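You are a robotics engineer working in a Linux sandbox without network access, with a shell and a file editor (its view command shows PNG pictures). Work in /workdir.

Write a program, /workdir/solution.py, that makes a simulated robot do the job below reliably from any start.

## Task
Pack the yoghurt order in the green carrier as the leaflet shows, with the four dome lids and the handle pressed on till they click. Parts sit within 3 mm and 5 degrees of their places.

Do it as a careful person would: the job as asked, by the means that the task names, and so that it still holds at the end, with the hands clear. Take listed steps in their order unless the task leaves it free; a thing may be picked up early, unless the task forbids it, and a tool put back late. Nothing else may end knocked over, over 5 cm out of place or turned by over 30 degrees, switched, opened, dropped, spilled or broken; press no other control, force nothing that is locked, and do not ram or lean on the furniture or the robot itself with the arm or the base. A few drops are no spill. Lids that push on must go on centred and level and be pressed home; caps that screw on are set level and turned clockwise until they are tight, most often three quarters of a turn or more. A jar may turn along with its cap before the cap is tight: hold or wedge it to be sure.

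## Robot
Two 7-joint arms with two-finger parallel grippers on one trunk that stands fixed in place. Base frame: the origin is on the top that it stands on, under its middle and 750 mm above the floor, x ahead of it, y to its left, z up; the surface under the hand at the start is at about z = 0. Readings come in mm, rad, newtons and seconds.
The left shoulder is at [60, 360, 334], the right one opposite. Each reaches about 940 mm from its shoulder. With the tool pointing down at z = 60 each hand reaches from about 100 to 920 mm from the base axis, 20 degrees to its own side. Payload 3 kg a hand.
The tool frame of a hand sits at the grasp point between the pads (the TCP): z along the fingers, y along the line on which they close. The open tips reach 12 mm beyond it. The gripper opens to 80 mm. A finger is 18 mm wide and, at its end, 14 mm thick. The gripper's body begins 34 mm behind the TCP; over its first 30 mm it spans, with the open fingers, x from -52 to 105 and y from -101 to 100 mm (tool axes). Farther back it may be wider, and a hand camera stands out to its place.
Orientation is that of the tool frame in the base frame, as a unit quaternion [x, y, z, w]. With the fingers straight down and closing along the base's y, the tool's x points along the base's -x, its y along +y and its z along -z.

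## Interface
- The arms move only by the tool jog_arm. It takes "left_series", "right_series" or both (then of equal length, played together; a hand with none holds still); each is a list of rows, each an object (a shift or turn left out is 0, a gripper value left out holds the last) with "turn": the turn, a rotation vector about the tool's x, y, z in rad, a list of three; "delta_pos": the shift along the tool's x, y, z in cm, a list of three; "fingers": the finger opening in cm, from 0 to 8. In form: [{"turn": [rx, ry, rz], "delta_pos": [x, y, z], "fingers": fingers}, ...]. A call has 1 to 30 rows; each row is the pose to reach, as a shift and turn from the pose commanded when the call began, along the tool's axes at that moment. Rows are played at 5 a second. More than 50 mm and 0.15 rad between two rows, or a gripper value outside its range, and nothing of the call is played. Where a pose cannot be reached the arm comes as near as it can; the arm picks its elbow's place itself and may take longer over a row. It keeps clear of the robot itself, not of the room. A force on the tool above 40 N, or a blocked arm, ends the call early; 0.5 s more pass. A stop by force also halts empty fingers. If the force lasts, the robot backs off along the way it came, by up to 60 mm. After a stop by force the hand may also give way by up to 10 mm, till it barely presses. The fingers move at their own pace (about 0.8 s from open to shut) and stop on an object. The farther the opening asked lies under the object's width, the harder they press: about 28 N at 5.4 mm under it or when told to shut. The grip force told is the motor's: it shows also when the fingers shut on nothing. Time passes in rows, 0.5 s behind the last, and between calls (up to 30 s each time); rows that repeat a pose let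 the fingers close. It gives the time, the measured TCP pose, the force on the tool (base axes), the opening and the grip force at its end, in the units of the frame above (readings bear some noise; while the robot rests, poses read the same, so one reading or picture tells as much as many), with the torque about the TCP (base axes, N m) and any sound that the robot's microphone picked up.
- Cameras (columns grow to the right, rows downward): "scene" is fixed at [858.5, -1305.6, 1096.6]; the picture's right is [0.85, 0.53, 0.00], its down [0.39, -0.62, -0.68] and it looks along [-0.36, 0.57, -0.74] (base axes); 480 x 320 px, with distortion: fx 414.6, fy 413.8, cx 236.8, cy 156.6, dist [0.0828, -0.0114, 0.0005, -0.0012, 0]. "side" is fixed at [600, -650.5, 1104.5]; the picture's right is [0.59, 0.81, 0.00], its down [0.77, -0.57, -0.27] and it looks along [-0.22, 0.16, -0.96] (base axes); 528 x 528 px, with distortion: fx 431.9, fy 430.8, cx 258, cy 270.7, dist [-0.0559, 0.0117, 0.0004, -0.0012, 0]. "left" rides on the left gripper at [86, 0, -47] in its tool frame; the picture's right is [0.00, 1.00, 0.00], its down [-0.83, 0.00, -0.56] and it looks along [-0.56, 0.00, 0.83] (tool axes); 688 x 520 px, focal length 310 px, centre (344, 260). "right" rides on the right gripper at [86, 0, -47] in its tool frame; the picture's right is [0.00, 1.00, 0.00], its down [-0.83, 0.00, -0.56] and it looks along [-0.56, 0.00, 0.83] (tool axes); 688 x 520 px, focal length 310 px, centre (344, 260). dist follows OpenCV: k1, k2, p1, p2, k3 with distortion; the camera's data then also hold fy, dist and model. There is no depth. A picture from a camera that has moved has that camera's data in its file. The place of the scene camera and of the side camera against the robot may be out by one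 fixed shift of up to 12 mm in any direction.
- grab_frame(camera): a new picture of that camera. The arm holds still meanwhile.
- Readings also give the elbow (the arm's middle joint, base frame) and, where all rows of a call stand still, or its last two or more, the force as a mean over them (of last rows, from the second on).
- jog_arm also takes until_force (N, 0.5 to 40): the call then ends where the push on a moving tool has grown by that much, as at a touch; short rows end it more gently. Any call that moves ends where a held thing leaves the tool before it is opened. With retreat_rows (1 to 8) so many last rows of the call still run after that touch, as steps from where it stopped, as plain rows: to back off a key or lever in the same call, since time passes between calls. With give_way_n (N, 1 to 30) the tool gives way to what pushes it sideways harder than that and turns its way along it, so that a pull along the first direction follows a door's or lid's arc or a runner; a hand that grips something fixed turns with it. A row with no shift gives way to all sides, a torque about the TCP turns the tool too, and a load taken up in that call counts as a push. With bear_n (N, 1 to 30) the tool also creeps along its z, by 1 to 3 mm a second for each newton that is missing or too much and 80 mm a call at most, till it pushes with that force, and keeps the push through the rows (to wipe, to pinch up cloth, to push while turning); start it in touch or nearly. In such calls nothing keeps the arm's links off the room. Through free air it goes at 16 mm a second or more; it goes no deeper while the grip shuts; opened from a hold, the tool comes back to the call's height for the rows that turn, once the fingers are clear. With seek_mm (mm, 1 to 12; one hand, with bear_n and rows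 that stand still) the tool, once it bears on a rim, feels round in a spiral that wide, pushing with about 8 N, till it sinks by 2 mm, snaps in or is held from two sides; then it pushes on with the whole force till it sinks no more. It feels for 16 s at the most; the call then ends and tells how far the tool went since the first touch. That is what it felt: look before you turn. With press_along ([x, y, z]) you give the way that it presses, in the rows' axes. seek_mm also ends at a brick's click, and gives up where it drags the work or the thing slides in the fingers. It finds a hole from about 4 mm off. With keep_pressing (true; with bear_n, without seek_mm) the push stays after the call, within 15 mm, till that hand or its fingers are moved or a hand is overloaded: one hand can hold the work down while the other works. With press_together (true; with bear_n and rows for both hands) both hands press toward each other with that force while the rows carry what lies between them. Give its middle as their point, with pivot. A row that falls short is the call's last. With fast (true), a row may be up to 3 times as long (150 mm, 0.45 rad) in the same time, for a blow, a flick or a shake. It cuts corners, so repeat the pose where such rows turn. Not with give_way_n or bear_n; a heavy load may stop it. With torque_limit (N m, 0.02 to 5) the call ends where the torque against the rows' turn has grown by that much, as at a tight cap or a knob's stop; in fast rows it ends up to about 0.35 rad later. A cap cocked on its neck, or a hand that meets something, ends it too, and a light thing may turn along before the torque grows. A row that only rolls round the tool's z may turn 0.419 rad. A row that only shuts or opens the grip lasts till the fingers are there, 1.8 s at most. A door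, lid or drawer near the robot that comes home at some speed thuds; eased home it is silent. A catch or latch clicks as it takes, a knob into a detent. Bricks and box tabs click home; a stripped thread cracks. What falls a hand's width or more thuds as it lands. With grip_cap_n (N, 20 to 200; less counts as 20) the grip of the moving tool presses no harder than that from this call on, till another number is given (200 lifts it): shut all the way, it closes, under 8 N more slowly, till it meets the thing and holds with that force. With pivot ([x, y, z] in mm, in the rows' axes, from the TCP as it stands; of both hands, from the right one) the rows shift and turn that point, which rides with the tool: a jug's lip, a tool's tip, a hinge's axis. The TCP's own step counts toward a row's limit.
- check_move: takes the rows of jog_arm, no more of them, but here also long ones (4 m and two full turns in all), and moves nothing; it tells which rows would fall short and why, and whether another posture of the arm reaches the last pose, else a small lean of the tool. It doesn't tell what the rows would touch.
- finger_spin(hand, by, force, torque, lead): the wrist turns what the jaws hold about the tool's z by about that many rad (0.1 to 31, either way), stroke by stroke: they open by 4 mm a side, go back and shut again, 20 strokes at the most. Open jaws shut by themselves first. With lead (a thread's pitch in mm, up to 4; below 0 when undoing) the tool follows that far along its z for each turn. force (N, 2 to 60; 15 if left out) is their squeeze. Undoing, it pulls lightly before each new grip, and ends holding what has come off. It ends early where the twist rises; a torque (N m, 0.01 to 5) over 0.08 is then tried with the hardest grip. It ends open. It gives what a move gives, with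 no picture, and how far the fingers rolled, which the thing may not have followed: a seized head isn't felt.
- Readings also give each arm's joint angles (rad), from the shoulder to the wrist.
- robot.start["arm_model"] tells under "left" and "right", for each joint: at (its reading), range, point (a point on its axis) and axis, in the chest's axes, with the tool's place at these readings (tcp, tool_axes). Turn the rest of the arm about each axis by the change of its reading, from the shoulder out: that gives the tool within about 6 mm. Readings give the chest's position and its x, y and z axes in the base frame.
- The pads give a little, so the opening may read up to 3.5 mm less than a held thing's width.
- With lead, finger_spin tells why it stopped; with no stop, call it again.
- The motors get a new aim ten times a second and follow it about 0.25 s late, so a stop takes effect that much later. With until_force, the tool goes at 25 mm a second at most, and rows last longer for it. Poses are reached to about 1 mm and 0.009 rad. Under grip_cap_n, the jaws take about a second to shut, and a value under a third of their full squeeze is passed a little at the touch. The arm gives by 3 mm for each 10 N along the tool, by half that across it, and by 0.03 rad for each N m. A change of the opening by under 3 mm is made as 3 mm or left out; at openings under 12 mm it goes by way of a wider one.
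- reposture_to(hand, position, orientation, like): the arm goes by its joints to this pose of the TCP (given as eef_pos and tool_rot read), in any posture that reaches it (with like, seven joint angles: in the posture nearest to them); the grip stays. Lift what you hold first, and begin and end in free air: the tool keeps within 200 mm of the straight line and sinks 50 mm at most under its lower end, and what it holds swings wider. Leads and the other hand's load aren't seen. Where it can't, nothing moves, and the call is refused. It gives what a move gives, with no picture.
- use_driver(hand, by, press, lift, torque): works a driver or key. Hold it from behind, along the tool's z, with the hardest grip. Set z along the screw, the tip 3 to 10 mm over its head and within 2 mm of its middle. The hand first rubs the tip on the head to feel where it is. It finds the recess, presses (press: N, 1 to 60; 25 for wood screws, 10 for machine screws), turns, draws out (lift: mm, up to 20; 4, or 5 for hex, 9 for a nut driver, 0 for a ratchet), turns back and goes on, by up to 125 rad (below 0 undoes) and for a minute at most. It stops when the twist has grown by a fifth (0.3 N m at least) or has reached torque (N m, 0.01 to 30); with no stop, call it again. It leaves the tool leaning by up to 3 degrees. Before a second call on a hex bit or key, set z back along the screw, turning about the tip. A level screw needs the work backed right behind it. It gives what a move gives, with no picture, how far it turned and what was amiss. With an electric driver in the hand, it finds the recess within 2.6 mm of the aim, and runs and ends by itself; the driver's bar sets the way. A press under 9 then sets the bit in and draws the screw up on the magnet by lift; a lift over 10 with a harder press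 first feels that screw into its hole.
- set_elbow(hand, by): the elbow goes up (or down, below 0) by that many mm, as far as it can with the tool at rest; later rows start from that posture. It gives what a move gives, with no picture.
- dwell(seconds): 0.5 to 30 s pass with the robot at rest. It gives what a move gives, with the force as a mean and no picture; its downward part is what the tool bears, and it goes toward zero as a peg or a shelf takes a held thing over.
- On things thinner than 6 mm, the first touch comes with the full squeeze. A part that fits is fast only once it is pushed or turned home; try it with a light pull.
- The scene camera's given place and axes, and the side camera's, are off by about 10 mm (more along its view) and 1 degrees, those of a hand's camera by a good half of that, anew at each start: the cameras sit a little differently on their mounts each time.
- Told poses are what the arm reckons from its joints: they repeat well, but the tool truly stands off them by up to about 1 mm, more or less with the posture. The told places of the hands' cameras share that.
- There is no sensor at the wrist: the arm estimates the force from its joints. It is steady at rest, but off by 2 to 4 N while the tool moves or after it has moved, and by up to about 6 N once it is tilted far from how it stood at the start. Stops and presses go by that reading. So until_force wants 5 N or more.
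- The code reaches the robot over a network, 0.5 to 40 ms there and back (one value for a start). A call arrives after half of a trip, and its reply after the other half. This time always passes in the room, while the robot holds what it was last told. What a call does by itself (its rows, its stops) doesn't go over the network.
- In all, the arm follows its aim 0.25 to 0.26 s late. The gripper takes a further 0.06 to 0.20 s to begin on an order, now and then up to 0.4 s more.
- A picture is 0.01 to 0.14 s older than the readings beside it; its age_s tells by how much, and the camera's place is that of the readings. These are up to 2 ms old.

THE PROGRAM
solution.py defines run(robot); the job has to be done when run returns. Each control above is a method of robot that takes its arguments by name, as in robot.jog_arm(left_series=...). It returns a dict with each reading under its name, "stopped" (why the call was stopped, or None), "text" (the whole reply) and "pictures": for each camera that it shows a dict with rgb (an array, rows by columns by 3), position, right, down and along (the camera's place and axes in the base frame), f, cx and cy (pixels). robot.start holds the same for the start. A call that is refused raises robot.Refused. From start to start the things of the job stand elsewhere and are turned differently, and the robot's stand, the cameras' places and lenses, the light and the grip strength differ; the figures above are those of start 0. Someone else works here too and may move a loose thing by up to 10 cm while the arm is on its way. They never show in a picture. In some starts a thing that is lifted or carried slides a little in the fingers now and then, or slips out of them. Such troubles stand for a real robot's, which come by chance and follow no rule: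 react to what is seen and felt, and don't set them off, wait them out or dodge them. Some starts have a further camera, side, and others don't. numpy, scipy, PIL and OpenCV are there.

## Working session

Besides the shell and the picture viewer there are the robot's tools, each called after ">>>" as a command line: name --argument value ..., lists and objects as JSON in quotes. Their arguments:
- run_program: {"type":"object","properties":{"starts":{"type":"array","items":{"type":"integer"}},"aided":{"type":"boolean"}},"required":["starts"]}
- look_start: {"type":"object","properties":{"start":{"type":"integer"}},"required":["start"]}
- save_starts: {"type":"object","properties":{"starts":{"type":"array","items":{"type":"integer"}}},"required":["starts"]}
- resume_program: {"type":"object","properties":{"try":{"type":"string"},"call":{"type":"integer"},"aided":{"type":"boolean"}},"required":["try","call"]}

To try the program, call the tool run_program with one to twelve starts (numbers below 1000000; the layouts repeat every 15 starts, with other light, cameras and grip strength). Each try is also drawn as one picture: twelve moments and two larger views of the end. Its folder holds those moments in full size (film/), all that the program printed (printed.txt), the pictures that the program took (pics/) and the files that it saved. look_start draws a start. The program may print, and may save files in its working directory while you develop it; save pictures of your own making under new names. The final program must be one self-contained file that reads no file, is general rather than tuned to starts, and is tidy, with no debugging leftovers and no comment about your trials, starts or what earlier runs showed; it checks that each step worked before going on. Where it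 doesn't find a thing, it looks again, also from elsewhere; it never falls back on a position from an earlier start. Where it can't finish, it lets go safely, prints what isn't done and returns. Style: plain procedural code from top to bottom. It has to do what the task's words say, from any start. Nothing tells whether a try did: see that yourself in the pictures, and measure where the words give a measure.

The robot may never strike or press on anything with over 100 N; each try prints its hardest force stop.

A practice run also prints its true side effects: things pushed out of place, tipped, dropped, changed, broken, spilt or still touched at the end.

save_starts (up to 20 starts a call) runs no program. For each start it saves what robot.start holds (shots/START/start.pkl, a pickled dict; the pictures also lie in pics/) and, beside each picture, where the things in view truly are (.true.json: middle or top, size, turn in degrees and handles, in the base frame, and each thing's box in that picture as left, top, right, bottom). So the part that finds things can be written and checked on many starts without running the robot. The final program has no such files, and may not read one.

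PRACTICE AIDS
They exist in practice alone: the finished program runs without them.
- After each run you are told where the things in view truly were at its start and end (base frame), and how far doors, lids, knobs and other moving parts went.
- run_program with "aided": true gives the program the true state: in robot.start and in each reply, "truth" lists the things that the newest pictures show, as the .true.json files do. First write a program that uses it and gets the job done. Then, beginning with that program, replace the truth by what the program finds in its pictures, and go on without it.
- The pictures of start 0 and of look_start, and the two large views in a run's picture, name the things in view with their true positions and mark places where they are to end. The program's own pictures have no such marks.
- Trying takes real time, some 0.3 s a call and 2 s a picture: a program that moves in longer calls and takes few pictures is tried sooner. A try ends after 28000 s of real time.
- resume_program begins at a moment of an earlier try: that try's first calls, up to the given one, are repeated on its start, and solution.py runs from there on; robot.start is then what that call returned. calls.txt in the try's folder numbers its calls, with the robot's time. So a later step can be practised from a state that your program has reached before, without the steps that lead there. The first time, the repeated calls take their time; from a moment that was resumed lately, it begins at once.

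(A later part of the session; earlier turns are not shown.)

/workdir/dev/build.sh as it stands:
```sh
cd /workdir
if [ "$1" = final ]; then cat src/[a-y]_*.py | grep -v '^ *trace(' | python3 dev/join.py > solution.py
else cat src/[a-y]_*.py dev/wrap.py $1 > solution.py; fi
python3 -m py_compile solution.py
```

```bash
cd /workdir; sh dev/build.sh; cat src/f_fit.py
```

```text
# ---------------------------------------------------------------- pictures, and fitting shapes to them


def make_view(picture, gap):
    """A picture of the hand camera with its edge map and the tool's pose."""
    told = shift(*picture["position"])
    told[:3, :3] = Rotation.from_matrix(np.c_[picture["right"], picture["down"], picture["along"]]).as_matrix()
    colour = cv2.GaussianBlur(picture["rgb"].astype(np.float32), (0, 0), 0.7)
    across, down = cv2.Sobel(np.sqrt(colour + 8), -1, 1, 0), cv2.Sobel(np.sqrt(colour + 8), -1, 0, 1)
    tensor = np.dstack([(across * across).sum(2), (across * down).sum(2), (down * down).sum(2)])
    tensor /= np.percentile(tensor[..., 0] + tensor[..., 2], 35) + 0.1
    lens = picture["f"], np.array([picture["cx"], picture["cy"]]) - 0.5
    view = dict(rgb=picture["rgb"], colour=colour, tensor=tensor, lens=lens, tool=told @ np.linalg.inv(CAMERA), held=[])
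    free = np.zeros(colour.shape[:2], np.uint8)
    free[4:-4, 4:-4] = 1
    for corners in box_corners(hand_boxes(gap)[:6]):
        outline = cv2.convexHull(pixels(view, carried(np.linalg.inv(CAMERA), corners)).astype(np.int32))
        cv2.fillConvexPoly(free, outline, 0)
    view["free"] = cv2.erode(free, np.ones((13, 13), np.uint8), borderValue=1)
    return view


def grab(world):
    return world["robot"].grab_frame(camera="right")["pictures"]["right"]


def look(world):
    view = make_view(grab(world), finger_gap(world))
    if world["held"]:
        view["held"] = [dict(world["held"], pose=view["tool"] @ world["in_hand"])]
    return view


def camera_pose(world, view):
    return view["tool"] @ world["mount"]


def pixels(view, seen):
    focal, middle = view["lens"]
    return focal * seen[..., :2] / np.maximum(seen[..., 2:], 1) + middle


def project(world, view, points):
    return pixels(view, carried(np.linalg.inv(camera_pose(world, view)), points))


def sample(image, places, how=cv2.INTER_LINEAR):
    """An image's values at a table of pixel places; zero outside."""
    return cv2.remap(image, np.clip(places, -9, 9999).astype(np.float32), None, how)


def in_sight(world, view, points, others):
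    """Which points lie in the picture and behind neither the fingers nor other things."""
    shown = sample(view["free"], project(world, view, points)[None], cv2.INTER_NEAREST)[0] > 0
    eye = camera_pose(world, view)[:3, 3]
    for other in others + view["held"]:
        planes = HULLS[other["kind"]] @ np.linalg.inv(other["pose"])
        start, rate = points @ planes[:, :3].T + planes[:, 3], (eye - points) @ planes[:, :3].T
        cut = -start / np.where(np.abs(rate) < 1e-9, 1e-9, rate)
        enters, leaves = np.where(rate < 0, cut, 0).max(1), np.where(rate >= 0, cut, 1).min(1)
        shown &= np.maximum(enters, 0) >= leaves
    return shown


def measure(world, view, thing, others, reach):
    """For each edge point in sight: the picture's edges across it, and how motions shift it.

    The first is a table of edge strength (0 to 1) in quarter pixels, up to reach pixels to both
    sides. The second is in pixels for each step of the thing (6) and of the camera (6).
    """
    camera = camera_pose(world, view)
    points, ways = edges(thing["kind"], (np.linalg.inv(thing["pose"]) @ camera)[:3, 3])
    points, ways = carried(thing["pose"], points), ways @ thing["pose"][:3, :3].T
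    shown = in_sight(world, view, points, others)
    if shown.sum() < 8:
        return np.zeros((0, 8 * reach + 1)), np.zeros((0, 12))
    points, ways = points[shown], ways[shown]
    seen = carried(np.linalg.inv(camera), points)
    places = pixels(view, seen)
    normals = (project(world, view, points + ways / 10) - places) @ [[0, 1], [-1, 0]]
    normals /= norm(normals)[:, None] + 1e-9
    offsets = np.arange(-4 * reach - 1, 4 * reach + 2) / 4
    tensor = sample(view["tensor"], places[:, None] + offsets[:, None] * normals[:, None], cv2.INTER_LANCZOS4)
    u, v = normals[:, :1], normals[:, 1:]
    energy = u * u * tensor[..., 0] + 2 * u * v * tensor[..., 1] + v * v * tensor[..., 2]
    total = np.maximum(tensor[..., 0] + tensor[..., 2], 0)
    strength = np.maximum(4 * energy - 3 * total, 0) / (total + 6) * (0.7 + 0.3 * total / (total + 150))
    peaks = (energy[:, 1:-1] > energy[:, :-2]) & (energy[:, 1:-1] >= energy[:, 2:])
    pull = np.c_[normals, -(normals * seen[:, :2]).sum(1) / seen[:, Z]] * view["lens"][0] / seen[:, 2:]
    outside = pull @ camera[:3, :3].T
    slopes = np.c_[outside, np.cross(points - centre(thing), outside), -pull, -np.cross(seen, pull)]
    return np.minimum(strength[:, 1:-1], 1) * peaks, slopes


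def smeared(table, width):
    """Each entry raised to the best of its neighbours along the row, the farther ones counting less."""
    best = table.copy()
    for step in range(1, min(int(10 * width), table.shape[1])):
        fade = np.exp(-0.5 * (step / 4 / width) ** 2)
        np.maximum(best[:, step:], fade * table[:, :-step], out=best[:, step:])
        np.maximum(best[:, :-step], fade * table[:, step:], out=best[:, :-step])
    return best


def neighbours(world, thing):
    """The things that may hide part of this one. One of its kind in the same place is the thing itself."""
    return [other for other in world["things"] if other is not world["held"] and other["kind"] != "leaflet"
            and 20 * (other["kind"] == thing["kind"]) <= norm(centre(other) - centre(thing)) < 260]


def scored(world, thing, views, others):
    """The thing with its number of edge points in sight, and the share of them that the views bear out."""
    table = joined([measure(world, view, thing, others, 3) for view in views])[0]
    return dict(thing, score=smeared(table, 0.8)[:, 12].sum() / (len(table) + 4), points=len(table))


def fit(world, thing, views, spread, frame=None, others=None, mount_spread=(0,) * 6):
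    """The thing moved to where its edges best meet those in the views, with a score from 0 to 1.

    spread tells how far its pose may be off along and about a frame's axes, its own if none is given
    (mm, degrees), and mount_spread the same for the camera on the hand, which is corrected as well.
    """
    others = neighbours(world, thing) if others is None else others
    frame = thing["pose"] @ shift(z=HEIGHTS[thing["kind"]] / 2) if frame is None else frame
    thing = dict(thing, score=0.0, points=0)
    basis = np.diag(np.r_[spread, mount_spread] * np.tile(np.repeat([1, np.pi / 180], 3), 2))
    basis[3:6] = frame[:3, :3] @ basis[3:6]
    basis[:3] = frame[:3, :3] @ basis[:3] + np.cross(basis[3:6], centre(thing) - frame[:3, 3], axis=0)
    basis = basis[:, basis.any(0)]
    taken = np.zeros(basis.shape[1])
    for scale, width in ((1, 0), (0.4, 0), (0.15, 0), (0, 1.2), (0, 0.8), (0, 0.6)):
        reach = 3
        if scale:
            slopes = joined([measure(world, view, thing, others, 1) for view in views])[1] @ basis
            reach += int(min(2.5 * scale * norm(slopes).mean(), 45)) if len(slopes) else 0
        table, slopes = joined([measure(world, view, thing, others, reach) for view in views])
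        if len(table) == 0:
            return thing
        if scale:
            step = coarse_step(world["random"], table, slopes @ basis, taken, scale)
        else:
            step = fine_step(table, slopes @ basis, taken, width)
        taken += step
        thing["pose"] = stepped(thing["pose"], basis[:6] @ step, centre(thing))
        world["mount"] = world["mount"] @ stepped(np.eye(4), basis[6:] @ step)
    return scored(world, thing, views, others)


def best_fit(world, thing, poses, views, spread, frame=None, others=None):
    """The best of the fits that begin at several poses."""
    fits = [fit(world, dict(thing, pose=pose), views, spread, frame, others) for pose in poses]
    return max(fits, key=lambda seen: seen["score"])


def coarse_step(random, table, slopes, taken, scale):
    """Tries many steps at random, closing in on the one that brings most edge points onto edges."""
    rows = random.permutation(len(table))[:260]
    table, slopes = table[rows], slopes[rows]
    middle = table.shape[1] // 2
    mean, cover = np.zeros(len(taken)), scale ** 2 * np.eye(len(taken))
    for _ in range(5):
        width = np.sqrt(((slopes @ cover) * slopes).sum(1).mean()) / 5 + 0.6
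        wide = np.pad(smeared(table, min(width, 3)), ((0, 0), (1, 1)))
        steps = random.multivariate_normal(mean, 1.3 * cover + 1e-6 * np.eye(len(taken)), 700)
        columns = np.clip(4 * steps @ slopes.T + middle + 1.5, 0, wide.shape[1] - 1).astype(int)
        gain = wide[np.arange(len(wide)), columns].mean(1) - 0.006 * norm(taken + steps) ** 2
        best = steps[np.argsort(-gain)[:25]]
        mean, cover = best[:8].mean(0), np.atleast_2d(np.cov(best.T))
    return mean


def fine_step(table, slopes, taken, width):
    """A least-squares step that takes each edge point to its nearest good edge."""
    offsets = (np.arange(table.shape[1]) - table.shape[1] // 2) / 4
    step = np.zeros(len(taken))
    for _ in range(3):
        fits = table * np.exp(-0.5 * ((offsets - (slopes @ step)[:, None]) / width) ** 2)
        weighted = slopes.T * fits.max(1)
        step = np.linalg.solve(weighted @ slopes + np.eye(len(taken)), weighted @ offsets[fits.argmax(1)] - taken)
    return step
```

```bash
cd /workdir; cat src/g_find.py
```

```text
# ---------------------------------------------------------------- finding things

CELL = 2.0
MAP_X, MAP_Y = np.arange(40, 700, CELL), np.arange(-1100, 150, CELL)
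YAWS = np.radians(np.arange(0, 180, 3))
COUNTS = {"leaflet": 1, "carrier": 1, "rack": 1, "handle": 1, "spoon": 4,
          "pot": 4, "honey": 2, "berry": 2, "granola": 2, "lid": 4}
LEAST_SCORE = {"carrier": 0.4, "rack": 0.4, "handle": 0.3, "spoon": 0.27,
               "pot": 0.36, "honey": 0.28, "berry": 0.28, "granola": 0.28, "lid": 0.25}

# Where else a round part may come to stand when it falls: at which level, and whether upside down.
LANDINGS = {"pot": [(42, False), (MAT_TOP, True)], "honey": [(42, False)]}
LANDINGS["berry"] = LANDINGS["granola"] = LANDINGS["lid"] = [(42, False), (70, False), (MAT_TOP - 2, True), (42, True)]

# A part's colour, and circles (radius, height) on which it shows.
COLOURS = {"pot": ("blue", [(25.1, 37), (26.2, 48)]), "honey": ("amber", [(17.1, 8), (17.1, 27)]),
           "berry": ("purple", [(12, 21.7), (21, 21.7)]), "granola": ("brown", [(12, 21.7), (21, 21.7)])}
CARRIER_COLOUR = np.array([0.54, 1, 0.74])  # in neutral light


def hue_is(world, colour, name):
    """Which of the RGB values have a part's colour, once the light's cast is taken out."""
    red, green, blue = np.moveaxis(colour * world["balance"] + 4.0, -1, 0)
    if name == "green":
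        return (green > 1.25 * red) & (green > 1.05 * blue)
    if name == "blue":
        return (red < 0.84 * green) & (blue > 0.95 * green)
    if name == "purple":
        return (red > 1.25 * green) & (blue > 1.15 * green)
    return (red > 1.12 * green) & (blue < (0.53 if name == "amber" else 0.85) * green)


def colours_at(world, view, points, others):
    """The colours of those points that a view shows."""
    return sample(view["colour"], project(world, view, points)[None])[0][in_sight(world, view, points, others)]


def balance_colours(world, carrier, views):
    length, width, top, _ = BLOCKS["carrier"]
    border = carried(carrier["pose"], rectangle(0, 0, top, length / 2 - 8, width / 2 - 8, 8)[0])
    colour = np.median(np.vstack([colours_at(world, view, border, []) for view in views]), 0)
    world["balance"] = CARRIER_COLOUR * colour[1] / colour


def from_above(world, views, level, feature):
    """The mean over the views of a feature of the table's map, with all taken to lie at one level."""
    points = grid(MAP_X, MAP_Y, [level]).reshape(len(MAP_X), len(MAP_Y), 3)
    total, count = 0, 0.3
    for view in views:
        places = project(world, view, points)
        eye = camera_pose(world, view)[:3, 3]
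        valid = sample(view["free"], places) * (norm(points - eye) < 1.75 * (eye[Z] - level))
        total, count = total + valid * feature(sample(view["colour"], places)), count + valid
    return total / count


def edge_directions(colour):
    """Edges as complex numbers: twice their normal's angle, with a length from 0 to 1."""
    root = np.sqrt(colour + 8)
    slope = cv2.Sobel(root, -1, 0, 1) + 1j * cv2.Sobel(root, -1, 1, 0)
    return (slope ** 2).sum(2) / ((np.abs(slope) ** 2).sum(2) + 2.5)


def peaks(score, count, apart):
    """Places and values of the highest peaks of a map."""
    score = score.astype(np.float32)
    top = score >= cv2.dilate(score, np.ones((int(2 * apart / CELL) + 1,) * 2, np.uint8))
    i, j = np.nonzero(top & (score > 1e-3))
    order = np.argsort(-score[i, j])[:count]
    return [(MAP_X[i[k]], MAP_Y[j[k]], score[i[k], j[k]]) for k in order]


def search(image, points, values, yaws, count, apart=20):
    """Poses (x, y, yaw) where a pattern of points with values best matches a map.

    A complex map and values hold edge directions, which turn with the pattern.
    """
    half = int(norm(points[:, :2]).max() / CELL) + 5
    scores = []
    for yaw in yaws:
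        cells = np.round(carried(turn(Z, yaw), points)[:, :2] / CELL).astype(int) + half
        pattern = np.zeros((2 * half + 1,) * 2, complex)
        np.add.at(pattern, tuple(cells.T), values * (np.exp(2j * yaw) if np.iscomplexobj(values) else 1))
        scores.append(sum(
            cv2.filter2D(part(image).astype(np.float32), -1, cv2.GaussianBlur(part(pattern).copy(), (0, 0), 0.9),
                         borderType=cv2.BORDER_CONSTANT) for part in (np.real, np.imag)[:1 + np.iscomplexobj(values)]))
    turned = np.take(yaws, np.argmax(scores, 0))
    return [(x, y, turned[np.searchsorted(MAP_X, x), np.searchsorted(MAP_Y, y)])
            for x, y, _ in peaks(np.max(scores, 0), count, apart)]


def directions(ways):
    return -(ways[:, X] + 1j * ways[:, Y]) ** 2


def carrier_guesses(world, views):
    """Where the map shows a green top with pockets."""
    length, width, top, openings = BLOCKS["carrier"]
    green = from_above(world, views, MAT_TOP + top, lambda colour: hue_is(world, colour, "green"))
    points = grid(span(-141, 141, CELL), span(-101, 101, CELL), [0])
    values = np.where((np.abs(points[:, :2]) < [length / 2, width / 2]).all(1), 1.0, -1.0)
    for x, y, radius in openings[:6]:
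        values[norm(points[:, :2] - [x, y]) < radius] = 0
    return [shift(x, y, MAT_TOP) @ turn(Z, yaw) for x, y, yaw in search(green, points, values, YAWS, 1)]


def rack_guesses(world, views):
    length, width, top, _ = BLOCKS["rack"]
    points, ways = rectangle(0, 0, 0, length / 2, width / 2, CELL)
    image = from_above(world, views, MAT_TOP + top, edge_directions)
    return [shift(x, y, MAT_TOP) @ turn(Z, yaw) for x, y, yaw in search(image, points, directions(ways), YAWS, 8)]


def flipped(kind):
    """Turns a part upside down where it stands."""
    return shift(z=HEIGHTS[kind]) @ turn(Y, np.pi)


def standing_guesses(world, views, kind, level, count, upside_down=False):
    """Where the map shows a circle like the upper end of a part that stands at a level."""
    points, ways = circle(0, 0, 0, PROFILES[kind][0 if upside_down else -1][0], 90)
    image = from_above(world, views, level + HEIGHTS[kind], edge_directions)
    return [shift(x, y, level) @ (flipped(kind) if upside_down else np.eye(4))
            for x, y, _ in search(image, points, directions(ways), [0.0], count)]


def lying_guesses(world, views, kind):
    """Poses on its side, all round each patch of the part's colour."""
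    name, circles = COLOURS[kind]
    radius, offset = np.mean(circles, 0)
    image = from_above(world, views, radius + 5, lambda colour: hue_is(world, colour, name))
    return [shift(x, y, radius + 5) @ turn(Z, yaw) @ turn(Y, np.radians(lean)) @ shift(z=-offset)
            for x, y, share in peaks(cv2.GaussianBlur(image, (0, 0), 4), 10, 40) if share > 0.15
            for yaw in np.arange(8) * np.pi / 4 for lean in (55, 85)]


def line_rays(world, view):
    """The rays to both ends of each straight line in a picture."""
    grey = np.sqrt(255 * view["colour"].mean(-1)).astype(np.uint8)
    ends = cv2.createLineSegmentDetector().detect(grey)[0].reshape(-1, 2, 2)
    focal, middle = view["lens"]
    ends = (ends[norm(ends[:, 1] - ends[:, 0]) > 22] - middle) / focal
    return np.insert(ends, Z, 1, -1) @ camera_pose(world, view)[:3, :3].T


def support(world, view, points, ways):
    """For each set of edge points with their directions, the share that a view bears out."""
    places = project(world, view, points)
    along = project(world, view, points + ways) - places
    u, v = np.moveaxis(along / (norm(along)[..., None] + 1e-9), -1, 0)
    a, b, c = np.moveaxis(sample(view["tensor"], places), -1, 0)
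    return (np.maximum(4 * (v * v * a - 2 * u * v * b + u * u * c) - 3 * (a + c), 0) / (a + c + 10)).mean(-1)


def stray_lines(world, views):
    """The ends of straight edges in space that are on no known thing, those best borne out first."""
    eyes, rays = [camera_pose(world, view)[:3, 3] for view in views], [line_rays(world, view) for view in views]
    lines = []
    for i, j in np.argwhere(~np.eye(len(views), dtype=bool)):
        planes = np.cross(rays[j][:, 0], rays[j][:, 1])
        depths = planes @ (eyes[j] - eyes[i]) / (rays[i] @ planes.T + 1e-9)
        ends = (eyes[i] + np.swapaxes(depths, 1, 2)[..., None] * rays[i][:, None]).reshape(-1, 2, 3)
        lengths = norm(ends[:, 1] - ends[:, 0])
        lines.append(ends[(np.abs(ends[..., Z] - 90) < 92).all(1) & (lengths > 35) & (lengths < 112)])
    lines = world["random"].permutation(np.concatenate(lines))[:30000]
    lines = lines[world["tree"].query(lines)[0].max(1) > 9]
    ways = lines[:, 1:] - lines[:, :1]
    points = lines[:, :1] + np.linspace(0.05, 0.95, 14)[:, None] * ways
    chosen = []
    for ends in lines[np.argsort(-sum(support(world, view, points, ways / 100) for view in views))[:1000]]:
        if all(norm(ends.mean(0) - other.mean(0)) > 6 for other in chosen):
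            chosen.append(ends)
    return chosen[:60]


def fallen_flat_guesses(world, views, kind):
    """Poses of a flat part that put one of its long edges on a stray line."""
    loop = mirrored(PLATES[kind][1])
    own = [line_frame(a, b) for a, b in zip(loop, np.roll(loop, -1, 0)) if norm(b - a) > 50]
    points, ways = polygon(loop, 5 if kind == "handle" else 2.5)
    guessed = []
    for a, b in stray_lines(world, views):
        poses = (np.array([line_frame(a, b), line_frame(b, a)])[:, None, None]
                 @ turn(Z, np.radians(np.arange(0, 360, 10)))[:, None] @ np.linalg.inv(own)).reshape(-1, 4, 4)
        turned_ways = ways @ np.swapaxes(poses[:, :3, :3], 1, 2)
        shares = sum(support(world, view, carried(poses, points), turned_ways) for view in views)
        guessed.append((shares.max(), poses[np.argmax(shares)]))
    return [pose for _, pose in sorted(guessed, key=lambda guess: -guess[0])[:15]]


def rack_seats(world, kind):
    return [("rack", side * x, side * y, 4) for side in (1, -1) for x, y in RACK_SLOTS[kind] if things_of(world, "rack")]


def seat_pose(world, seat):
    """A seat is the kind of its block and a place in that block's frame."""
    return things_of(world, seat[0])[0]["pose"] @ shift(*seat[1:])


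def block_of(thing):
    """The carrier or the rack, if the thing sits in one."""
    return thing.get("seat", [None])[0]


def usual_guesses(world, views, kind):
    """Guesses at a thing where such things stand, each with its spread and the score that it needs."""
    least = LEAST_SCORE[kind]
    if kind in BLOCKS:
        poses = (carrier_guesses if kind == "carrier" else rack_guesses)(world, views)
        return [dict(kind=kind, pose=pose, spread=[6, 6, 2, 0, 0, 2], least=least) for pose in poses]
    if kind in PLATES:
        return [dict(kind=kind, pose=seat_pose(world, seat), seat=seat, spread=[1.5] * 6, least=least)
                for seat in rack_seats(world, kind)]
    return [dict(kind=kind, pose=pose, spread=[4, 4, 3, 9, 9, 0], least=least)
            for pose in standing_guesses(world, views, kind, MAT_TOP - 2, 40)]


def toppled_guesses(world, views, kind):
    poses = lying_guesses(world, views, kind) if kind in ("pot", "honey") else []
    return [dict(kind=kind, pose=pose, spread=[5, 5, 6, 11, 11, 0], least=LEAST_SCORE[kind]) for pose in poses]


def dropped_guesses(world, views, kind):
    """Guesses at a part that may have landed any way: on the mat, on the carrier, or in one of its seats."""
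    if kind in BLOCKS:
        return usual_guesses(world, views, kind)
    least = 1.25 * LEAST_SCORE[kind]
    guessed = usual_guesses(world, views, kind) + toppled_guesses(world, views, kind)
    if kind in PLATES:
        raised_seats = [shift(z=z) @ thing["pose"] for thing in guessed for z in (13, 26)]
        guessed += [dict(kind=kind, pose=pose, spread=[3, 3, 4, 4, 4, 10], least=0.66 if kind == "spoon" else 0.5)
                    for pose in raised_seats + fallen_flat_guesses(world, views, kind)]
    else:
        guessed += [dict(kind=kind, pose=pose, spread=[4, 4, 3, 9, 9, 0], least=least)
                    for level, upside_down in LANDINGS[kind]
                    for pose in standing_guesses(world, views, kind, level, 12, upside_down)]
    return guessed + [dict(kind=kind, pose=seat_pose(world, seat), seat=seat, spread=[1, 1, 1, 1, 1, 0], least=least)
                      for step in STEPS for other, seat in open_seats(world, step) if other == kind and kind not in CLICKING]


def shown_colours(world, thing, views, circles):
    """The colours that the views show on some circles of a round part, where these face the camera."""
    points = np.vstack([circle(0, 0, z, r, 24)[0] for r, z in circles])
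    normals = np.where(points[:, 2:] > HEIGHTS[thing["kind"]], [0, 0, 1], points * [1, 1, 0] / norm(points[:, :2])[:, None])
    colours = [np.zeros((0, 3))]
    for view in views:
        rays = (np.linalg.inv(thing["pose"]) @ camera_pose(world, view))[:3, 3] - points
        facing = points[(normals * rays).sum(1) > 0.4 * norm(rays)]
        if len(facing):
            colours.append(colours_at(world, view, carried(thing["pose"], facing), neighbours(world, thing)))
    return np.vstack(colours)


def colour_share(world, thing, views):
    """How much of the part's coloured area shows that colour; a third if the views show none of the area."""
    if thing["kind"] not in COLOURS:
        return 1.0
    name, circles = COLOURS[thing["kind"]]
    hits = hue_is(world, shown_colours(world, thing, views, circles), name)
    return (hits.sum() + 1) / (len(hits) + 3)


def cap_end_first(world, jar, views):
    """A honey jar with its frame the right way up: the gold cap is less red than the honey."""
    redness = []
    for level in (5, 40):
        colours = shown_colours(world, jar, views, [(17, level)]) + 8
        redness.append(np.log(colours[:, 0] / colours[:, 1]).mean() if len(colours) else np.nan)
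    trace("redness", np.array(redness) * 100)
    if redness[1] > redness[0] + 0.04:
        return fit(world, dict(jar, pose=jar["pose"] @ flipped("honey")), views, small_spread(jar))
    return jar


def views_of(world, views, point, most=6):
    """The views that show a point best."""
    around = point + np.array([[0, 0, 0], [15, 15, 0], [-15, -15, 0]])
    seeing = [view for view in views if in_sight(world, view, around, []).all()]
    return sorted(seeing, key=lambda view: norm(camera_pose(world, view)[:3, 3] - point))[:most]


def things_of(world, kind):
    return [thing for thing in world["things"] if thing["kind"] == kind]


def missing(world, kind):
    return COUNTS[kind] - len(things_of(world, kind))


def gap_to(thing, points):
    """How far the nearest of some points is outside a thing; below 0 it is inside."""
    planes = HULLS[thing["kind"]] @ np.linalg.inv(thing["pose"])
    return (points @ planes[:, :3].T + planes[:, 3]).max(-1).min()


def place_is_taken(world, thing):
    """Whether a known thing has this one's seat, or else is in the middle of it, or the other way round."""
    if "seat" in thing:
        return not open_seats(world, [(thing["kind"], thing["seat"])])
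    return any(gap_to(outer, centre(inner)) < (0 if outer["kind"] in BLOCKS else 8)
               for other in world["things"] for outer, inner in ((other, thing), (thing, other)))


def unrest(world, thing):
    """How far a loose part is from a pose that it can rest in: it would float, or reach into something."""
    if thing["kind"] in BLOCKS or "seat" in thing:
        return 0
    points = carried(thing["pose"], SURFACES[thing["kind"]])
    floats, sinks = points[:, Z].min() - (0 if is_aslant(thing) else MAT_TOP), -points[:, Z].min()
    for other in neighbours(world, thing):
        floats = min(floats, gap_to(other, points))
        if other["kind"] not in BLOCKS and "lid" not in (thing["kind"], other["kind"]):
            sinks = max(sinks, -gap_to(other, points) - 6)
    return max(floats, sinks)


def merit(world, thing):
    return thing["score"] - max(unrest(world, thing) - 2, 0) / 40


def is_aslant(thing):
    return thing["kind"] in PROFILES and 55 < abs(tilt(thing["pose"]) - 90) < 86.5


def refit(world, thing, views, spread):
    """Fits a thing again. A part on the mat is also tried level, and leaning every way as on the mat's edge."""
    free = fit(world, thing, views, spread)
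    normal = free["pose"][:3, Y]
    if thing["kind"] in PLATES and abs(normal[Z]) > 0.99:
        pose = stepped(free["pose"], np.r_[0, 0, 0, np.cross(normal, [0, 0, normal[Z]])], centre(free))
        level = fit(world, dict(thing, pose=pose), views, np.multiply(spread, [1, 1, 1, 0, 1, 0]))
        return level if level["score"] > free["score"] - 0.06 else free
    fits = [free]
    x, y, z = centre(thing) - [0, 0, HEIGHTS[thing["kind"]] / 2]
    if thing["kind"] in PROFILES and "seat" not in thing and abs(tilt(thing["pose"]) - 90) > 55 and z < 25:
        poses = [shift(x, y, MAT_TOP), *(shift(x, y, 5.5) @ turn(Z, np.radians(np.arange(0, 360, 72))) @ turn(Y, 0.18))]
        way_up = flipped(thing["kind"]) if is_upside_down(thing) else np.eye(4)
        fits += [fit(world, dict(thing, pose=pose @ way_up), views, [3.5, 3.5, 1, 4, 4, 0]) for pose in poses]
    return max(fits, key=lambda seen: merit(world, seen))


def find_kind(world, views, kind, guesses):
    """Adds the missing things of one kind that the views show near the guesses."""
    found = []
    for thing in guesses(world, views, kind) if missing(world, kind) else []:
        near = views_of(world, views, centre(thing))
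        if len(near) > 1 and not place_is_taken(world, thing) and colour_share(world, thing, near) > 0.12:
            thing = fit(world, thing, near, thing["spread"])
            if thing["score"] > 0.6 * thing["least"]:
                thing = refit(world, thing, near, np.multiply(thing["spread"], 0.6))
                found += [thing] * int(merit(world, thing) > thing["least"] and colour_share(world, thing, near) > 0.2)
    found.sort(key=lambda thing: -merit(world, thing) - 0.1 * (block_of(thing) == "rack"))
    trace("cands", kind, [(round(float(merit(world, t)), 2), *centre(t).round().astype(int).tolist(), int(tilt(t["pose"])), *t.get("seat", [])[:1]) for t in found[:8]]) if found else 0
    for thing in found:
        if missing(world, kind) and not place_is_taken(world, thing):
            near = views_of(world, views, centre(thing))
            world["things"].append(cap_end_first(world, thing, near) if kind == "honey" else thing)


def triangulated(world, first, second):
    """Points in space from the features that two views share."""
    sift = cv2.SIFT_create(contrastThreshold=0.02)
    (spots, marks), (other_spots, other_marks) = [
        sift.detectAndCompute(cv2.cvtColor(view["rgb"], cv2.COLOR_RGB2GRAY), view["free"]) for view in (first, second)]
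    pairs = [a for a, b in cv2.BFMatcher().knnMatch(marks, other_marks, 2) if a.distance < 0.8 * b.distance]
    if not pairs:
        return np.zeros((0, 3))
    places = np.array([[spots[pair.queryIdx].pt, other_spots[pair.trainIdx].pt] for pair in pairs])
    rays = (places - first["lens"][1]) / first["lens"][0]
    cameras = [np.linalg.inv(camera_pose(world, view))[:3] for view in (first, second)]
    points = cv2.triangulatePoints(*cameras, rays[:, 0].T, rays[:, 1].T)
    points = (points[:3] / points[3]).T
    return points[norm(project(world, first, points) - places[:, 0]) < 1]


def find_leaflet(world, views):
    """Adds the leaflet's stand: the sloping plane with the most printed features, fitted to its lines."""
    points = np.vstack([triangulated(world, view, other) for i, view in enumerate(views) for other in views[:i][-3:]])
    points = points[(points[:, Z] > 70) & (points[:, Z] < 300) & (np.abs(points[:, X]) < 400)]
    best = []
    for yaw in np.radians(np.arange(-40, 41)):
        levels = points @ (turn(Z, yaw) @ turn(Y, LEAFLET_SLOPE))[:3, Z]
        for level in levels:
            on_plane = np.abs(levels - level) < 3.5
            if on_plane.sum() > len(best):
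                best, foot = points[on_plane], turn(Z, yaw) @ shift(levels[on_plane].mean() / np.sin(LEAFLET_SLOPE))
    if len(best) > 15:
        guessed = [dict(kind="leaflet", pose=foot @ shift(y=np.median(best @ foot[:3, Y]) + y)) for y in range(-120, 121, 20)]
        near = sorted(views, key=lambda view: norm(view["tool"][:3, 3] - centre(guessed[6])))[:8]
        found = [fit(world, thing, near, [2, 7, 0, 0, 0, 0.7], others=[]) for thing in guessed]
        trace("leaflet", len(best), [(round(t["score"], 2), t["points"], int(t["pose"][Y, 3])) for t in found])
        world["things"].append(max(found, key=lambda thing: thing["score"]))
```

```bash
cd /workdir; cat src/h_plan.py src/i_see.py
```

```text
# ---------------------------------------------------------------- planning grips and ways

# Ways to grip a part: the turn about its axis, how high over its foot the fingertips end, its width
# there, the opening to take it with, and a cost.
GRIPS = {
    "pot": [(0, 35, 54, 76, 0)],
    "berry": [(0, 11, 50, 70, 0)],
    "granola": [(0, 11, 50, 70, 0)],
    "lid": [(0, 10.5, 58, 78, 0)],
    "honey": [(0, 26, 33, 54, 0), (0, 35, 33, 54, 1)],
    "spoon": [(90, 75, 23, 36, 0), (0, 80, 2, 20, 3)],
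    "handle": [(0, 118, 4, 24, 0)],
}

# For a part that is upside down: how far past its foot the fingertips end, its width there, and the opening.
FOOT_GRIPS = {"pot": (22, 46, 70), "berry": (14, 57, 76), "granola": (14, 57, 76), "lid": (13, 62, 80), "honey": (18, 34, 54)}

# Where on its axis a part that has fallen over may be gripped.
SIDE_LEVELS = {"pot": (44, 30), "honey": (34, 24)}
LYING = {"pot": 84, "honey": 90, "spoon": 90, "handle": 90}  # the tilt at which a part lies

# Where a lying flat part may be pinched, and its width there: the spoon's bowl and the handle's side bars.
PINCHES = {"spoon": [(0, 83, 23)], "handle": [(43, 111, 14), (-43, 111, 14)]}

# How deep a part goes into its seat, and how far short of that it may be let go.
SEAT_DEPTH = {"pot": 30, "berry": 8, "granola": 8, "lid": 18, "honey": 22, "spoon": 28, "handle": 26}
DROPS = {"pot": (0, 8), "honey": (0, 6, 12, 17, 21), "spoon": (0, 8, 16)}
PINCH_DROPS = {"spoon": (20,)}  # any deeper, the slot may lever it out of the fingertips
HOVER = 60  # how high over its place the hand begins a straight way down
LOOSE = 9  # by how much the fingers open to let go in the carrier


def refresh_obstacles(world):
    world["cloud"] = cloud_of([thing for thing in world["things"] if thing is not world["held"]])
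    world["tree"] = cKDTree(world["cloud"])


def cloud_of(things):
    """Points on the things and on the arm's own foot."""
    foot = [circle(*SHOULDER[:2], z, 72, 30)[0] for z in span(0, 260, 16)]
    return np.vstack(foot + [carried(thing["pose"], SURFACES[thing["kind"]]) for thing in things])


def moving_room(world, tools, floor):
    """For each tool pose, how far the hand and what it holds stay from the things and from a floor."""
    room = hand_room(tools, hand_boxes(finger_gap(world)), world["cloud"], floor)
    if world["held"] is None:
        return room
    points = SURFACES[world["held"]["kind"]]
    box = np.array([[points.min(0), points.max(0)]])
    return np.minimum(room, hand_room(tools @ world["in_hand"], box, world["cloud"], floor))


def spins(kind):
    """The turns about its own axis after which a part looks the same."""
    return turn(Z, np.radians(np.arange(0, 360, 180 if kind in PLATES else 15)))


def side_grip(level, lean, back):
    return shift(z=level) @ pointing_down(0, lean) @ shift(z=-back)


def top_grip(tips, yaw, lean):
    return shift(z=tips + 12 * np.cos(np.radians(lean)) + 9 * abs(np.sin(np.radians(lean)))) @ pointing_down(yaw, lean)


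def pinch_grip(x, level, lean):
    """Takes a lying flat part by its edges, with the lowest corner of each fingertip."""
    side, corner = np.sign(lean), 9 * np.sign(90 - abs(lean))
    return shift(x, 3 * side, level) @ pointing_down(90, lean) @ shift(-side * corner, 0, -12)


def is_upside_down(part):
    return part["kind"] in PROFILES and tilt(part["pose"]) > 140


def grips(part):
    """The grips on a part, cheapest first, each with the tool's pose in the part's frame."""
    kind, found = part["kind"], []
    if is_upside_down(part):
        depth, width, opening = FOOT_GRIPS[kind]
        return [dict(pose=turn(X, np.pi) @ top_grip(-depth, 0, lean), width=width, opening=opening, cost=abs(lean) / 20)
                for lean in (0, 10, -10, 20, -20, 30)]
    for yaw, tips, width, opening, cost in GRIPS[kind]:
        for lean in range(-30, 71, 10):
            hard_to_see = (kind in PLATES and lean > 35) * (12 if yaw == 90 and lean > 45 else 2)
            found.append(dict(pose=top_grip(tips, yaw, lean), width=width, opening=opening,
                              cost=cost + abs(lean - 3) / 20 + hard_to_see))
    if kind in PINCHES and tilt(part["pose"]) > 35:
        found += [dict(pose=pinch_grip(x, level, lean), width=width, opening=width + 10, feels=True,
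                       cost=abs(lean) / 10 + 6 * (lean > 0))
                  for x, level, width in PINCHES[kind] for lean in (-30, -40, -50, -65, -90, 65, 90)]
    if kind in SIDE_LEVELS and tilt(part["pose"]) > 35:
        for level, lean, back in grid(SIDE_LEVELS[kind], [-100, -85, -70, -45, -40, 50, 55, 60, 75, 90], [0, 6]):
            found.append(dict(found[0], pose=side_grip(level, lean, back), cost=abs(lean) / 20 + (6 - back) / 12))
    return sorted(found, key=lambda grip: grip["cost"])


def levelled(part):
    """A part's pose; a round one is turned about its axis till its y is level."""
    pose = part["pose"]
    return pose if part["kind"] in PLATES else pose @ turn(Z, np.arctan2(pose[Z, Y], pose[Z, X]))


def raised(tools, height):
    """Tool poses moved upward, as far as that goes without a shift along the line of closing."""
    up = [0, 0, 1] - tools[..., Z, Y, None] * tools[..., :3, Y]
    return shift(*np.moveaxis(height * up / norm(up)[..., None], -1, 0)) @ tools


def best_reach(world, tools, gap, hover, cloud, floor, limit):
    """Of some tool poses the one best reached from above: its cost, index and hover posture."""
    boxes = hand_boxes(gap)
    lowest = carried(tools, box_corners(boxes).reshape(-1, 3))[..., Z].min(-1)
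    cloud = cloud[norm(cloud - tools[0, :3, 3]) < 420]
    best = limit, None, None
    for i in np.flatnonzero((lowest > floor + 1) & (tilt(tools) > 105) & (np.abs(tools[:, Z, Y]) < 0.5)):
        if hand_room(tools[i], boxes, cloud, -np.inf) < 1.5:
            continue
        path = np.array([raised(tools[i], share * hover) for share in (1, 0.5, 0.25, 0.1, 0)])
        joints, cost = best_posture(world, path[[0, -1]], world["reading"]["right_joint angles"])
        if cost < best[0]:
            room = hand_room(path, boxes, cloud, -np.inf).min()
            cost += max(12 - room, 0) ** 2 / 20 + world["random"].uniform(0, world["doubt"])
            if room > 1.5 and cost < best[0]:
                best = cost, i, joints
    return best


def plan_pick(world, part, grip, limit):
    tools = levelled(part) @ spins(part["kind"]) @ grip["pose"]
    cloud = cloud_of([thing for thing in world["things"] if thing is not part])
    floor = np.clip(carried(part["pose"], SURFACES[part["kind"]])[:, Z].min() + 3, 3, MAT_TOP)
    cost, i, joints = best_reach(world, tools, grip["opening"], HOVER, cloud, floor, limit)
    return None if i is None else dict(cost=cost, part=part, grip=grip, tool=tools[i], joints=joints)


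def plan_place(world, part, grip, goals, limit):
    """The best way to bring a part, held like this, to one of the goals."""
    kind, best = part["kind"], None
    for goal in goals:
        block = block_of(goal)
        if block == "carrier" and kind in CLICKING and "feels" in grip:
            continue
        cloud = cloud_of([thing for thing in world["things"] if thing is not part and not (block and (
            thing["kind"] == block or norm(thing["pose"][:2, 3] - goal["poses"][0, :2, 3]) < 10))])
        floor = MAT_TOP + HEIGHTS.get(block, 0)
        for drop in (PINCH_DROPS if "feels" in grip else DROPS).get(kind, (0,)) if block else (0,):
            poses = shift(z=drop) @ goal["poses"]
            hover = HOVER + (SEAT_DEPTH[kind] - drop if block else 0)
            extra = goal["cost"] + drop / 12 + (drop / 15) ** 2
            if extra < limit:
                cost, i, joints = best_reach(world, poses @ grip["pose"], grip["width"] + LOOSE, hover, cloud, floor,
                                             limit - extra)
                if i is not None:
                    limit = cost + extra
                    best = dict(cost=limit, goal=goal, pose=poses[i], drop=drop, hover=hover, joints=joints)
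    return best


def plan_transfer(world, part, goals, limit):
    """The best pick of a part that lets it be brought to one of the goals."""
    best = None
    for grip in grips(part):
        pick = grip["cost"] + 1 < limit and plan_pick(world, part, grip, limit - grip["cost"] - 0.5)
        place = pick and plan_place(world, part, grip, goals, limit - grip["cost"] - pick["cost"])
        if place:
            limit = grip["cost"] + pick["cost"] + place["cost"]
            best = dict(pick, place=place, cost=limit)
    return best


def seat_goal(world, kind, seat):
    return dict(seat=seat, poses=seat_pose(world, seat) @ spins(kind), cost=0)


def open_seats(world, seats):
    filled = [thing.get("seat") for thing in world["things"]]
    return [(kind, seat) for kind, seat in seats if seat not in filled]


def off_mat(world, spots):
    """How far places are outside the part of the mat on which things stood at first."""
    return (spots @ world["mat"][:, :2].T + world["mat"][:, 2]).max(1)


def spare_spots(world, part, shoulder):
    """The middles of the roomiest free places on the mat that are handy for an arm."""
    others = cKDTree(cloud_of([thing for thing in world["things"] if thing is not part])[:, :2])
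    spots = grid(MAP_X[::8], MAP_Y[::8])
    spots = spots[off_mat(world, spots) < -25]
    room = others.query(spots)[0]
    worth = np.minimum(room, 130) - np.abs(norm(spots - shoulder[:2]) - 480) / 4
    chosen = []
    for i in np.argsort(-worth):
        if room[i] > 50 and all(norm(spots[i] - other) > 70 for other in chosen):
            chosen.append(spots[i])
    return chosen


def spare_goals(world, part):
    """Goals where a part can be left to be taken again: in the rack, on its foot, or else lying with its top to the arm."""
    kind = part["kind"]
    goals = [seat_goal(world, kind, seat) for other, seat in open_seats(world, world["slots"]) if other == kind]
    for spot in spare_spots(world, part, SHOULDER)[:3]:
        if kind in PROFILES:
            goals.append(dict(poses=shift(*spot, MAT_TOP) @ spins(kind), cost=0))
        if kind in LYING:
            inward = np.arctan2(SHOULDER[Y] - spot[Y], SHOULDER[X] - spot[X])
            lying = turn(Y, np.radians(LYING[kind])) @ turn(Z, np.pi / 2 * (kind in PLATES)) @ shift(z=-HEIGHTS[kind] / 2)
            level = MAT_TOP - carried(lying, SURFACES[kind])[:, Z].min()
            poses = shift(*spot, level) @ turn(Z, inward + np.radians([0, 30, -30, 60, -60])) @ lying
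            righting = dict(pose=pinch_grip(*PINCHES[kind][0][:2], -40) if kind in PLATES
                            else side_grip(SIDE_LEVELS[kind][0], 60, 6), opening=GRIPS[kind][0][3])
            goals += [dict(poses=pose @ turn(Z, [0, np.pi]), cost=15) for pose in poses
                      if plan_pick(world, dict(part, pose=pose), righting, 6)]
    return goals


def plan_drag(world, part):
    """Where to press on a lying part, and the way to draw it that leaves most room round it."""
    cloud = cloud_of([thing for thing in world["things"] if thing is not part])
    tools = shift(*centre(part)) @ np.array([top_grip(5, *way) for way in grid(range(0, 360, 15), (0, 25, 45))])
    _, i, joints = best_reach(world, tools, 0, HOVER, cloud, 0, 30)
    others, best = cKDTree(cloud[:, :2]), None
    for way in [] if i is None else circle(0, 0, 0, 90, 24)[0]:
        moves = shift(*np.outer(way, [0.15, 0.3, 0.6, 1]))
        points = carried(moves @ part["pose"], SURFACES[part["kind"]])[..., :2]
        worth = others.query(points)[0].min(1).sum() - 3 * max(off_mat(world, points[-1]).max(), 0)
        if (best is None or worth > best["worth"]) and hand_room(moves @ tools[i], hand_boxes(0), cloud, 0).min() > 1.5:
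            best = dict(worth=worth, way=way, tool=tools[i], joints=joints)
    return best


def unpacked(world, kind):
    return [thing for thing in things_of(world, kind) if block_of(thing) != "carrier"]


def plan_next(world, kind, seat):
    """The best plan to fill a seat; or else to move a part to where it can be gripped better, or to turn it over."""
    parts = sorted(unpacked(world, kind), key=lambda part: tilt(part["pose"]) > 35)
    best = None
    for part in parts:
        if not is_upside_down(part):
            best = plan_transfer(world, part, [seat_goal(world, kind, seat)], best["cost"] if best else 30) or best
    for part in parts:
        if best is None and is_upside_down(part):
            picks = [plan_pick(world, part, grip, 30) for grip in grips(part)]
            best = min(filter(None, picks), key=lambda pick: pick["cost"] + pick["grip"]["cost"], default=None)
        elif best is None and not block_of(part):
            best = plan_transfer(world, part, spare_goals(world, part), 55)
    return best
# ---------------------------------------------------------------- looking about

SURVEY = [((x, y, 20), 375, (y - SHOULDER[Y]) / 14, lean)
          for x, lean, way in ((230, 48, 1), (480, 28, -1)) for y in range(-880, 0, 160)[::way]]
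# Ways to look at a place: the distance, the yaw and the lean.
STEEP, LOW, BEHIND = [(290, 0, 34), (290, 70, 25), (290, -80, 25)], [(300, -20, 55), (280, 40, 65)], [(310, 170, -8)]


def look_at(world, target, distance, yaw, lean):
    """A list with a view of a point from about that way; empty if the arm can't take one."""
    for farther, turned, leaned in sorted(grid([0, 60], [0, 25, -25, 60, -60, 180], [0, 15, -15, -35]),
                                          key=lambda change: np.abs(change) @ [0.5, 0.6, 1]):
        aim = CAMERA @ [0, -0.12 * (distance + farther), distance + farther, 1]
        tool = shift(*target) @ pointing_down(yaw + turned, lean + leaned) @ shift(*-aim[:3])
        if moving_room(world, tool, max(world["floor"], 100)) > 20:
            joints, cost = best_posture(world, tool[None], world["reading"]["right_joint angles"])
            if cost < 5 and np.abs(joints[4]) < 2 and travel(world, joints):
                return [look(world)]
    return []


def survey(world, twist=0):
    """Views of the whole table."""
    return [view for target, distance, yaw, lean in SURVEY for view in look_at(world, target, distance, yaw + twist, lean)]


def look_around(world, target, ways, twist=0):
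    return [view for distance, yaw, lean in ways for view in look_at(world, target, distance, yaw + twist, lean)]


def calibrate(world, views, twist):
    """Finds the carrier, and from views all round it where the camera sits on the hand."""
    world["mount"] = CAMERA
    for pose in carrier_guesses(world, views):
        around = look_around(world, pose[:3, 3] + [0, 0, HEIGHTS["carrier"]], STEEP + BEHIND + LOW[:1], twist)
        if len(around) > 2:
            carrier = fit(world, dict(kind="carrier", pose=pose), around[:1], [8, 8, 6, 0, 0, 2])
            carrier["pose"][Z, 3] = MAT_TOP
            views += around
            for share in (1, 0.4):
                carrier = fit(world, carrier, views_of(world, views, centre(carrier), 10),
                              share * np.array([6, 6, 0, 0, 0, 1]), mount_spread=share * np.array([4, 4, 7, 0.5, 0.5, 0.5]))
            trace("calibrated", carrier["score"], carrier["pose"][:3, 3], between(CAMERA, world["mount"]))
            if carrier["score"] > 0.45:
                world["things"].append(carrier)
                balance_colours(world, carrier, around)
                return True
    return False


def find_missing(world, views, guessers=(usual_guesses, toppled_guesses)):
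    if missing(world, "leaflet"):
        find_leaflet(world, views)
    for kind in LEAST_SCORE:
        for guesses in guessers:
            find_kind(world, views, kind, guesses)
    refresh_obstacles(world)


def take_stock(world):
    """Looks over the table till all things are found, and tells whether the job can begin."""
    for twist in (0, 30, -30):
        views = survey(world, twist)
        if things_of(world, "carrier") or calibrate(world, views, twist):
            find_missing(world, views)
        if not things_of(world, "spoon") + things_of(world, "handle"):
            world["things"] = [thing for thing in world["things"] if thing["kind"] != "rack"]
        trace("stock", twist, {kind: missing(world, kind) for kind in COUNTS if missing(world, kind)})
        if not any(missing(world, kind) for kind in COUNTS):
            break
    if missing(world, "carrier") or missing(world, "leaflet"):
        return False
    on_mat = [carried(thing["pose"], SURFACES[thing["kind"]])[:, :2] for thing in world["things"]
              if tilt(thing["pose"]) < 4 and abs(thing["pose"][Z, 3] - MAT_TOP) < 4]
    world["mat"], world["floor"] = hull_planes(np.vstack(on_mat)), MAT_TOP
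    world["slots"] = [(thing["kind"], thing["seat"]) for thing in world["things"] if block_of(thing)]
    for thing in [thing for thing in world["things"] if is_aslant(thing)]:
        trace("aslant", thing["kind"], centre(thing), tilt(thing["pose"]), thing["score"])
        views = look_around(world, centre(thing), STEEP[1:] + LOW)
        update_things(world, views)
        find_missing(world, views)
        trace("aslant", thing["kind"], centre(thing), tilt(thing["pose"]), thing["score"])
    return True


def is_there(world, thing, views, share=0.75):
    score = thing["score"] / LEAST_SCORE[thing["kind"]]
    return score > 1.5 or score > share and colour_share(world, thing, views) > 0.12


def forget(world, thing):
    world["things"] = [other for other in world["things"] if other is not thing]


def follow(world, kind, views, search_too=False):
    """Moves the carrier or the rack, with all in it, to where the views show it. False if they show that it is gone."""
    for block in things_of(world, kind):
        seen = fit(world, block, views, small_spread(block))
        if search_too and not is_there(world, seen, views, 1):
            anew = dict(world, things=[])
            find_kind(anew, views, kind, usual_guesses)
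            seen = (anew["things"] or [seen])[0]
            if seen["pose"][:3, X] @ block["pose"][:3, X] < 0:
                seen["pose"] = seen["pose"] @ turn(Z, np.pi)
        trace(kind, seen["score"], seen["points"], (seen["pose"] - block["pose"])[:3, 3])
        if is_there(world, seen, views):
            move = seen["pose"] @ np.linalg.inv(block["pose"])
            for thing in world["things"]:
                if thing is block or block_of(thing) == kind:
                    thing["pose"] = move @ thing["pose"]
        elif seen["points"] > 15:
            return False
    return True


def update_things(world, views):
    """Checks the loose things that the views show, and forgets those that are gone."""
    for thing in world["things"]:
        near = views_of(world, views, centre(thing))
        if len(near) < 2 or thing["kind"] == "leaflet" or block_of(thing) == "carrier" or thing is world["held"]:
            continue
        if thing["kind"] in BLOCKS:
            follow(world, thing["kind"], near, True)
            continue
        seen = refit(world, thing, near, small_spread(thing))
        if is_there(world, seen, near, 0.9):
            thing.update(seen)
        elif seen["points"] > 30:
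            trace("gone", thing["kind"], centre(thing), seen["score"])
            forget(world, thing)
    refresh_obstacles(world)


def unexplained(world, view):
    """A view without the edges of the known things."""
    kept = np.ones_like(view["free"])
    for thing in world["things"]:
        eye = (np.linalg.inv(thing["pose"]) @ camera_pose(world, view))[:3, 3]
        points = carried(thing["pose"], edges(thing["kind"], eye)[0])
        for u, v in project(world, view, points)[in_sight(world, view, points, neighbours(world, thing))]:
            cv2.circle(kept, (round(u), round(v)), 4, 0, -1)
    return dict(view, tensor=view["tensor"] * kept[..., None])


def find_dropped(world, views):
    if any(missing(world, kind) for kind in LEAST_SCORE):
        find_missing(world, [unexplained(world, view) for view in views], [dropped_guesses])


def look_again(world, place, kind):
    """Looks round a place, and then over the whole table, till no thing of the kind is missing."""
    twist = world["random"].uniform(-25, 25)
    views = look_around(world, [*place[:2], 30], STEEP, twist)
    update_things(world, views)
    if missing(world, kind):
        views += look_around(world, [*place[:2], 30], LOW, twist)
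    find_dropped(world, views)
    if missing(world, kind):
        views += survey(world, twist)
        update_things(world, views)
        find_dropped(world, views)
        world["vain_searches"] += missing(world, kind) > 0


def small_spread(thing):
    if thing["kind"] in BLOCKS:
        return [2, 2, 1, 0, 0, 0.7]
    if thing["kind"] in PLATES and abs(thing["pose"][Z, Y]) > 0.9999:
        return [2, 0.3, 2, 0, 2, 0]
    if thing["kind"] in PLATES:
        return [0.7] * 6 if block_of(thing) else [2] * 6
    return [2.5, 2.5, 1.8, 3, 3, 0]
```

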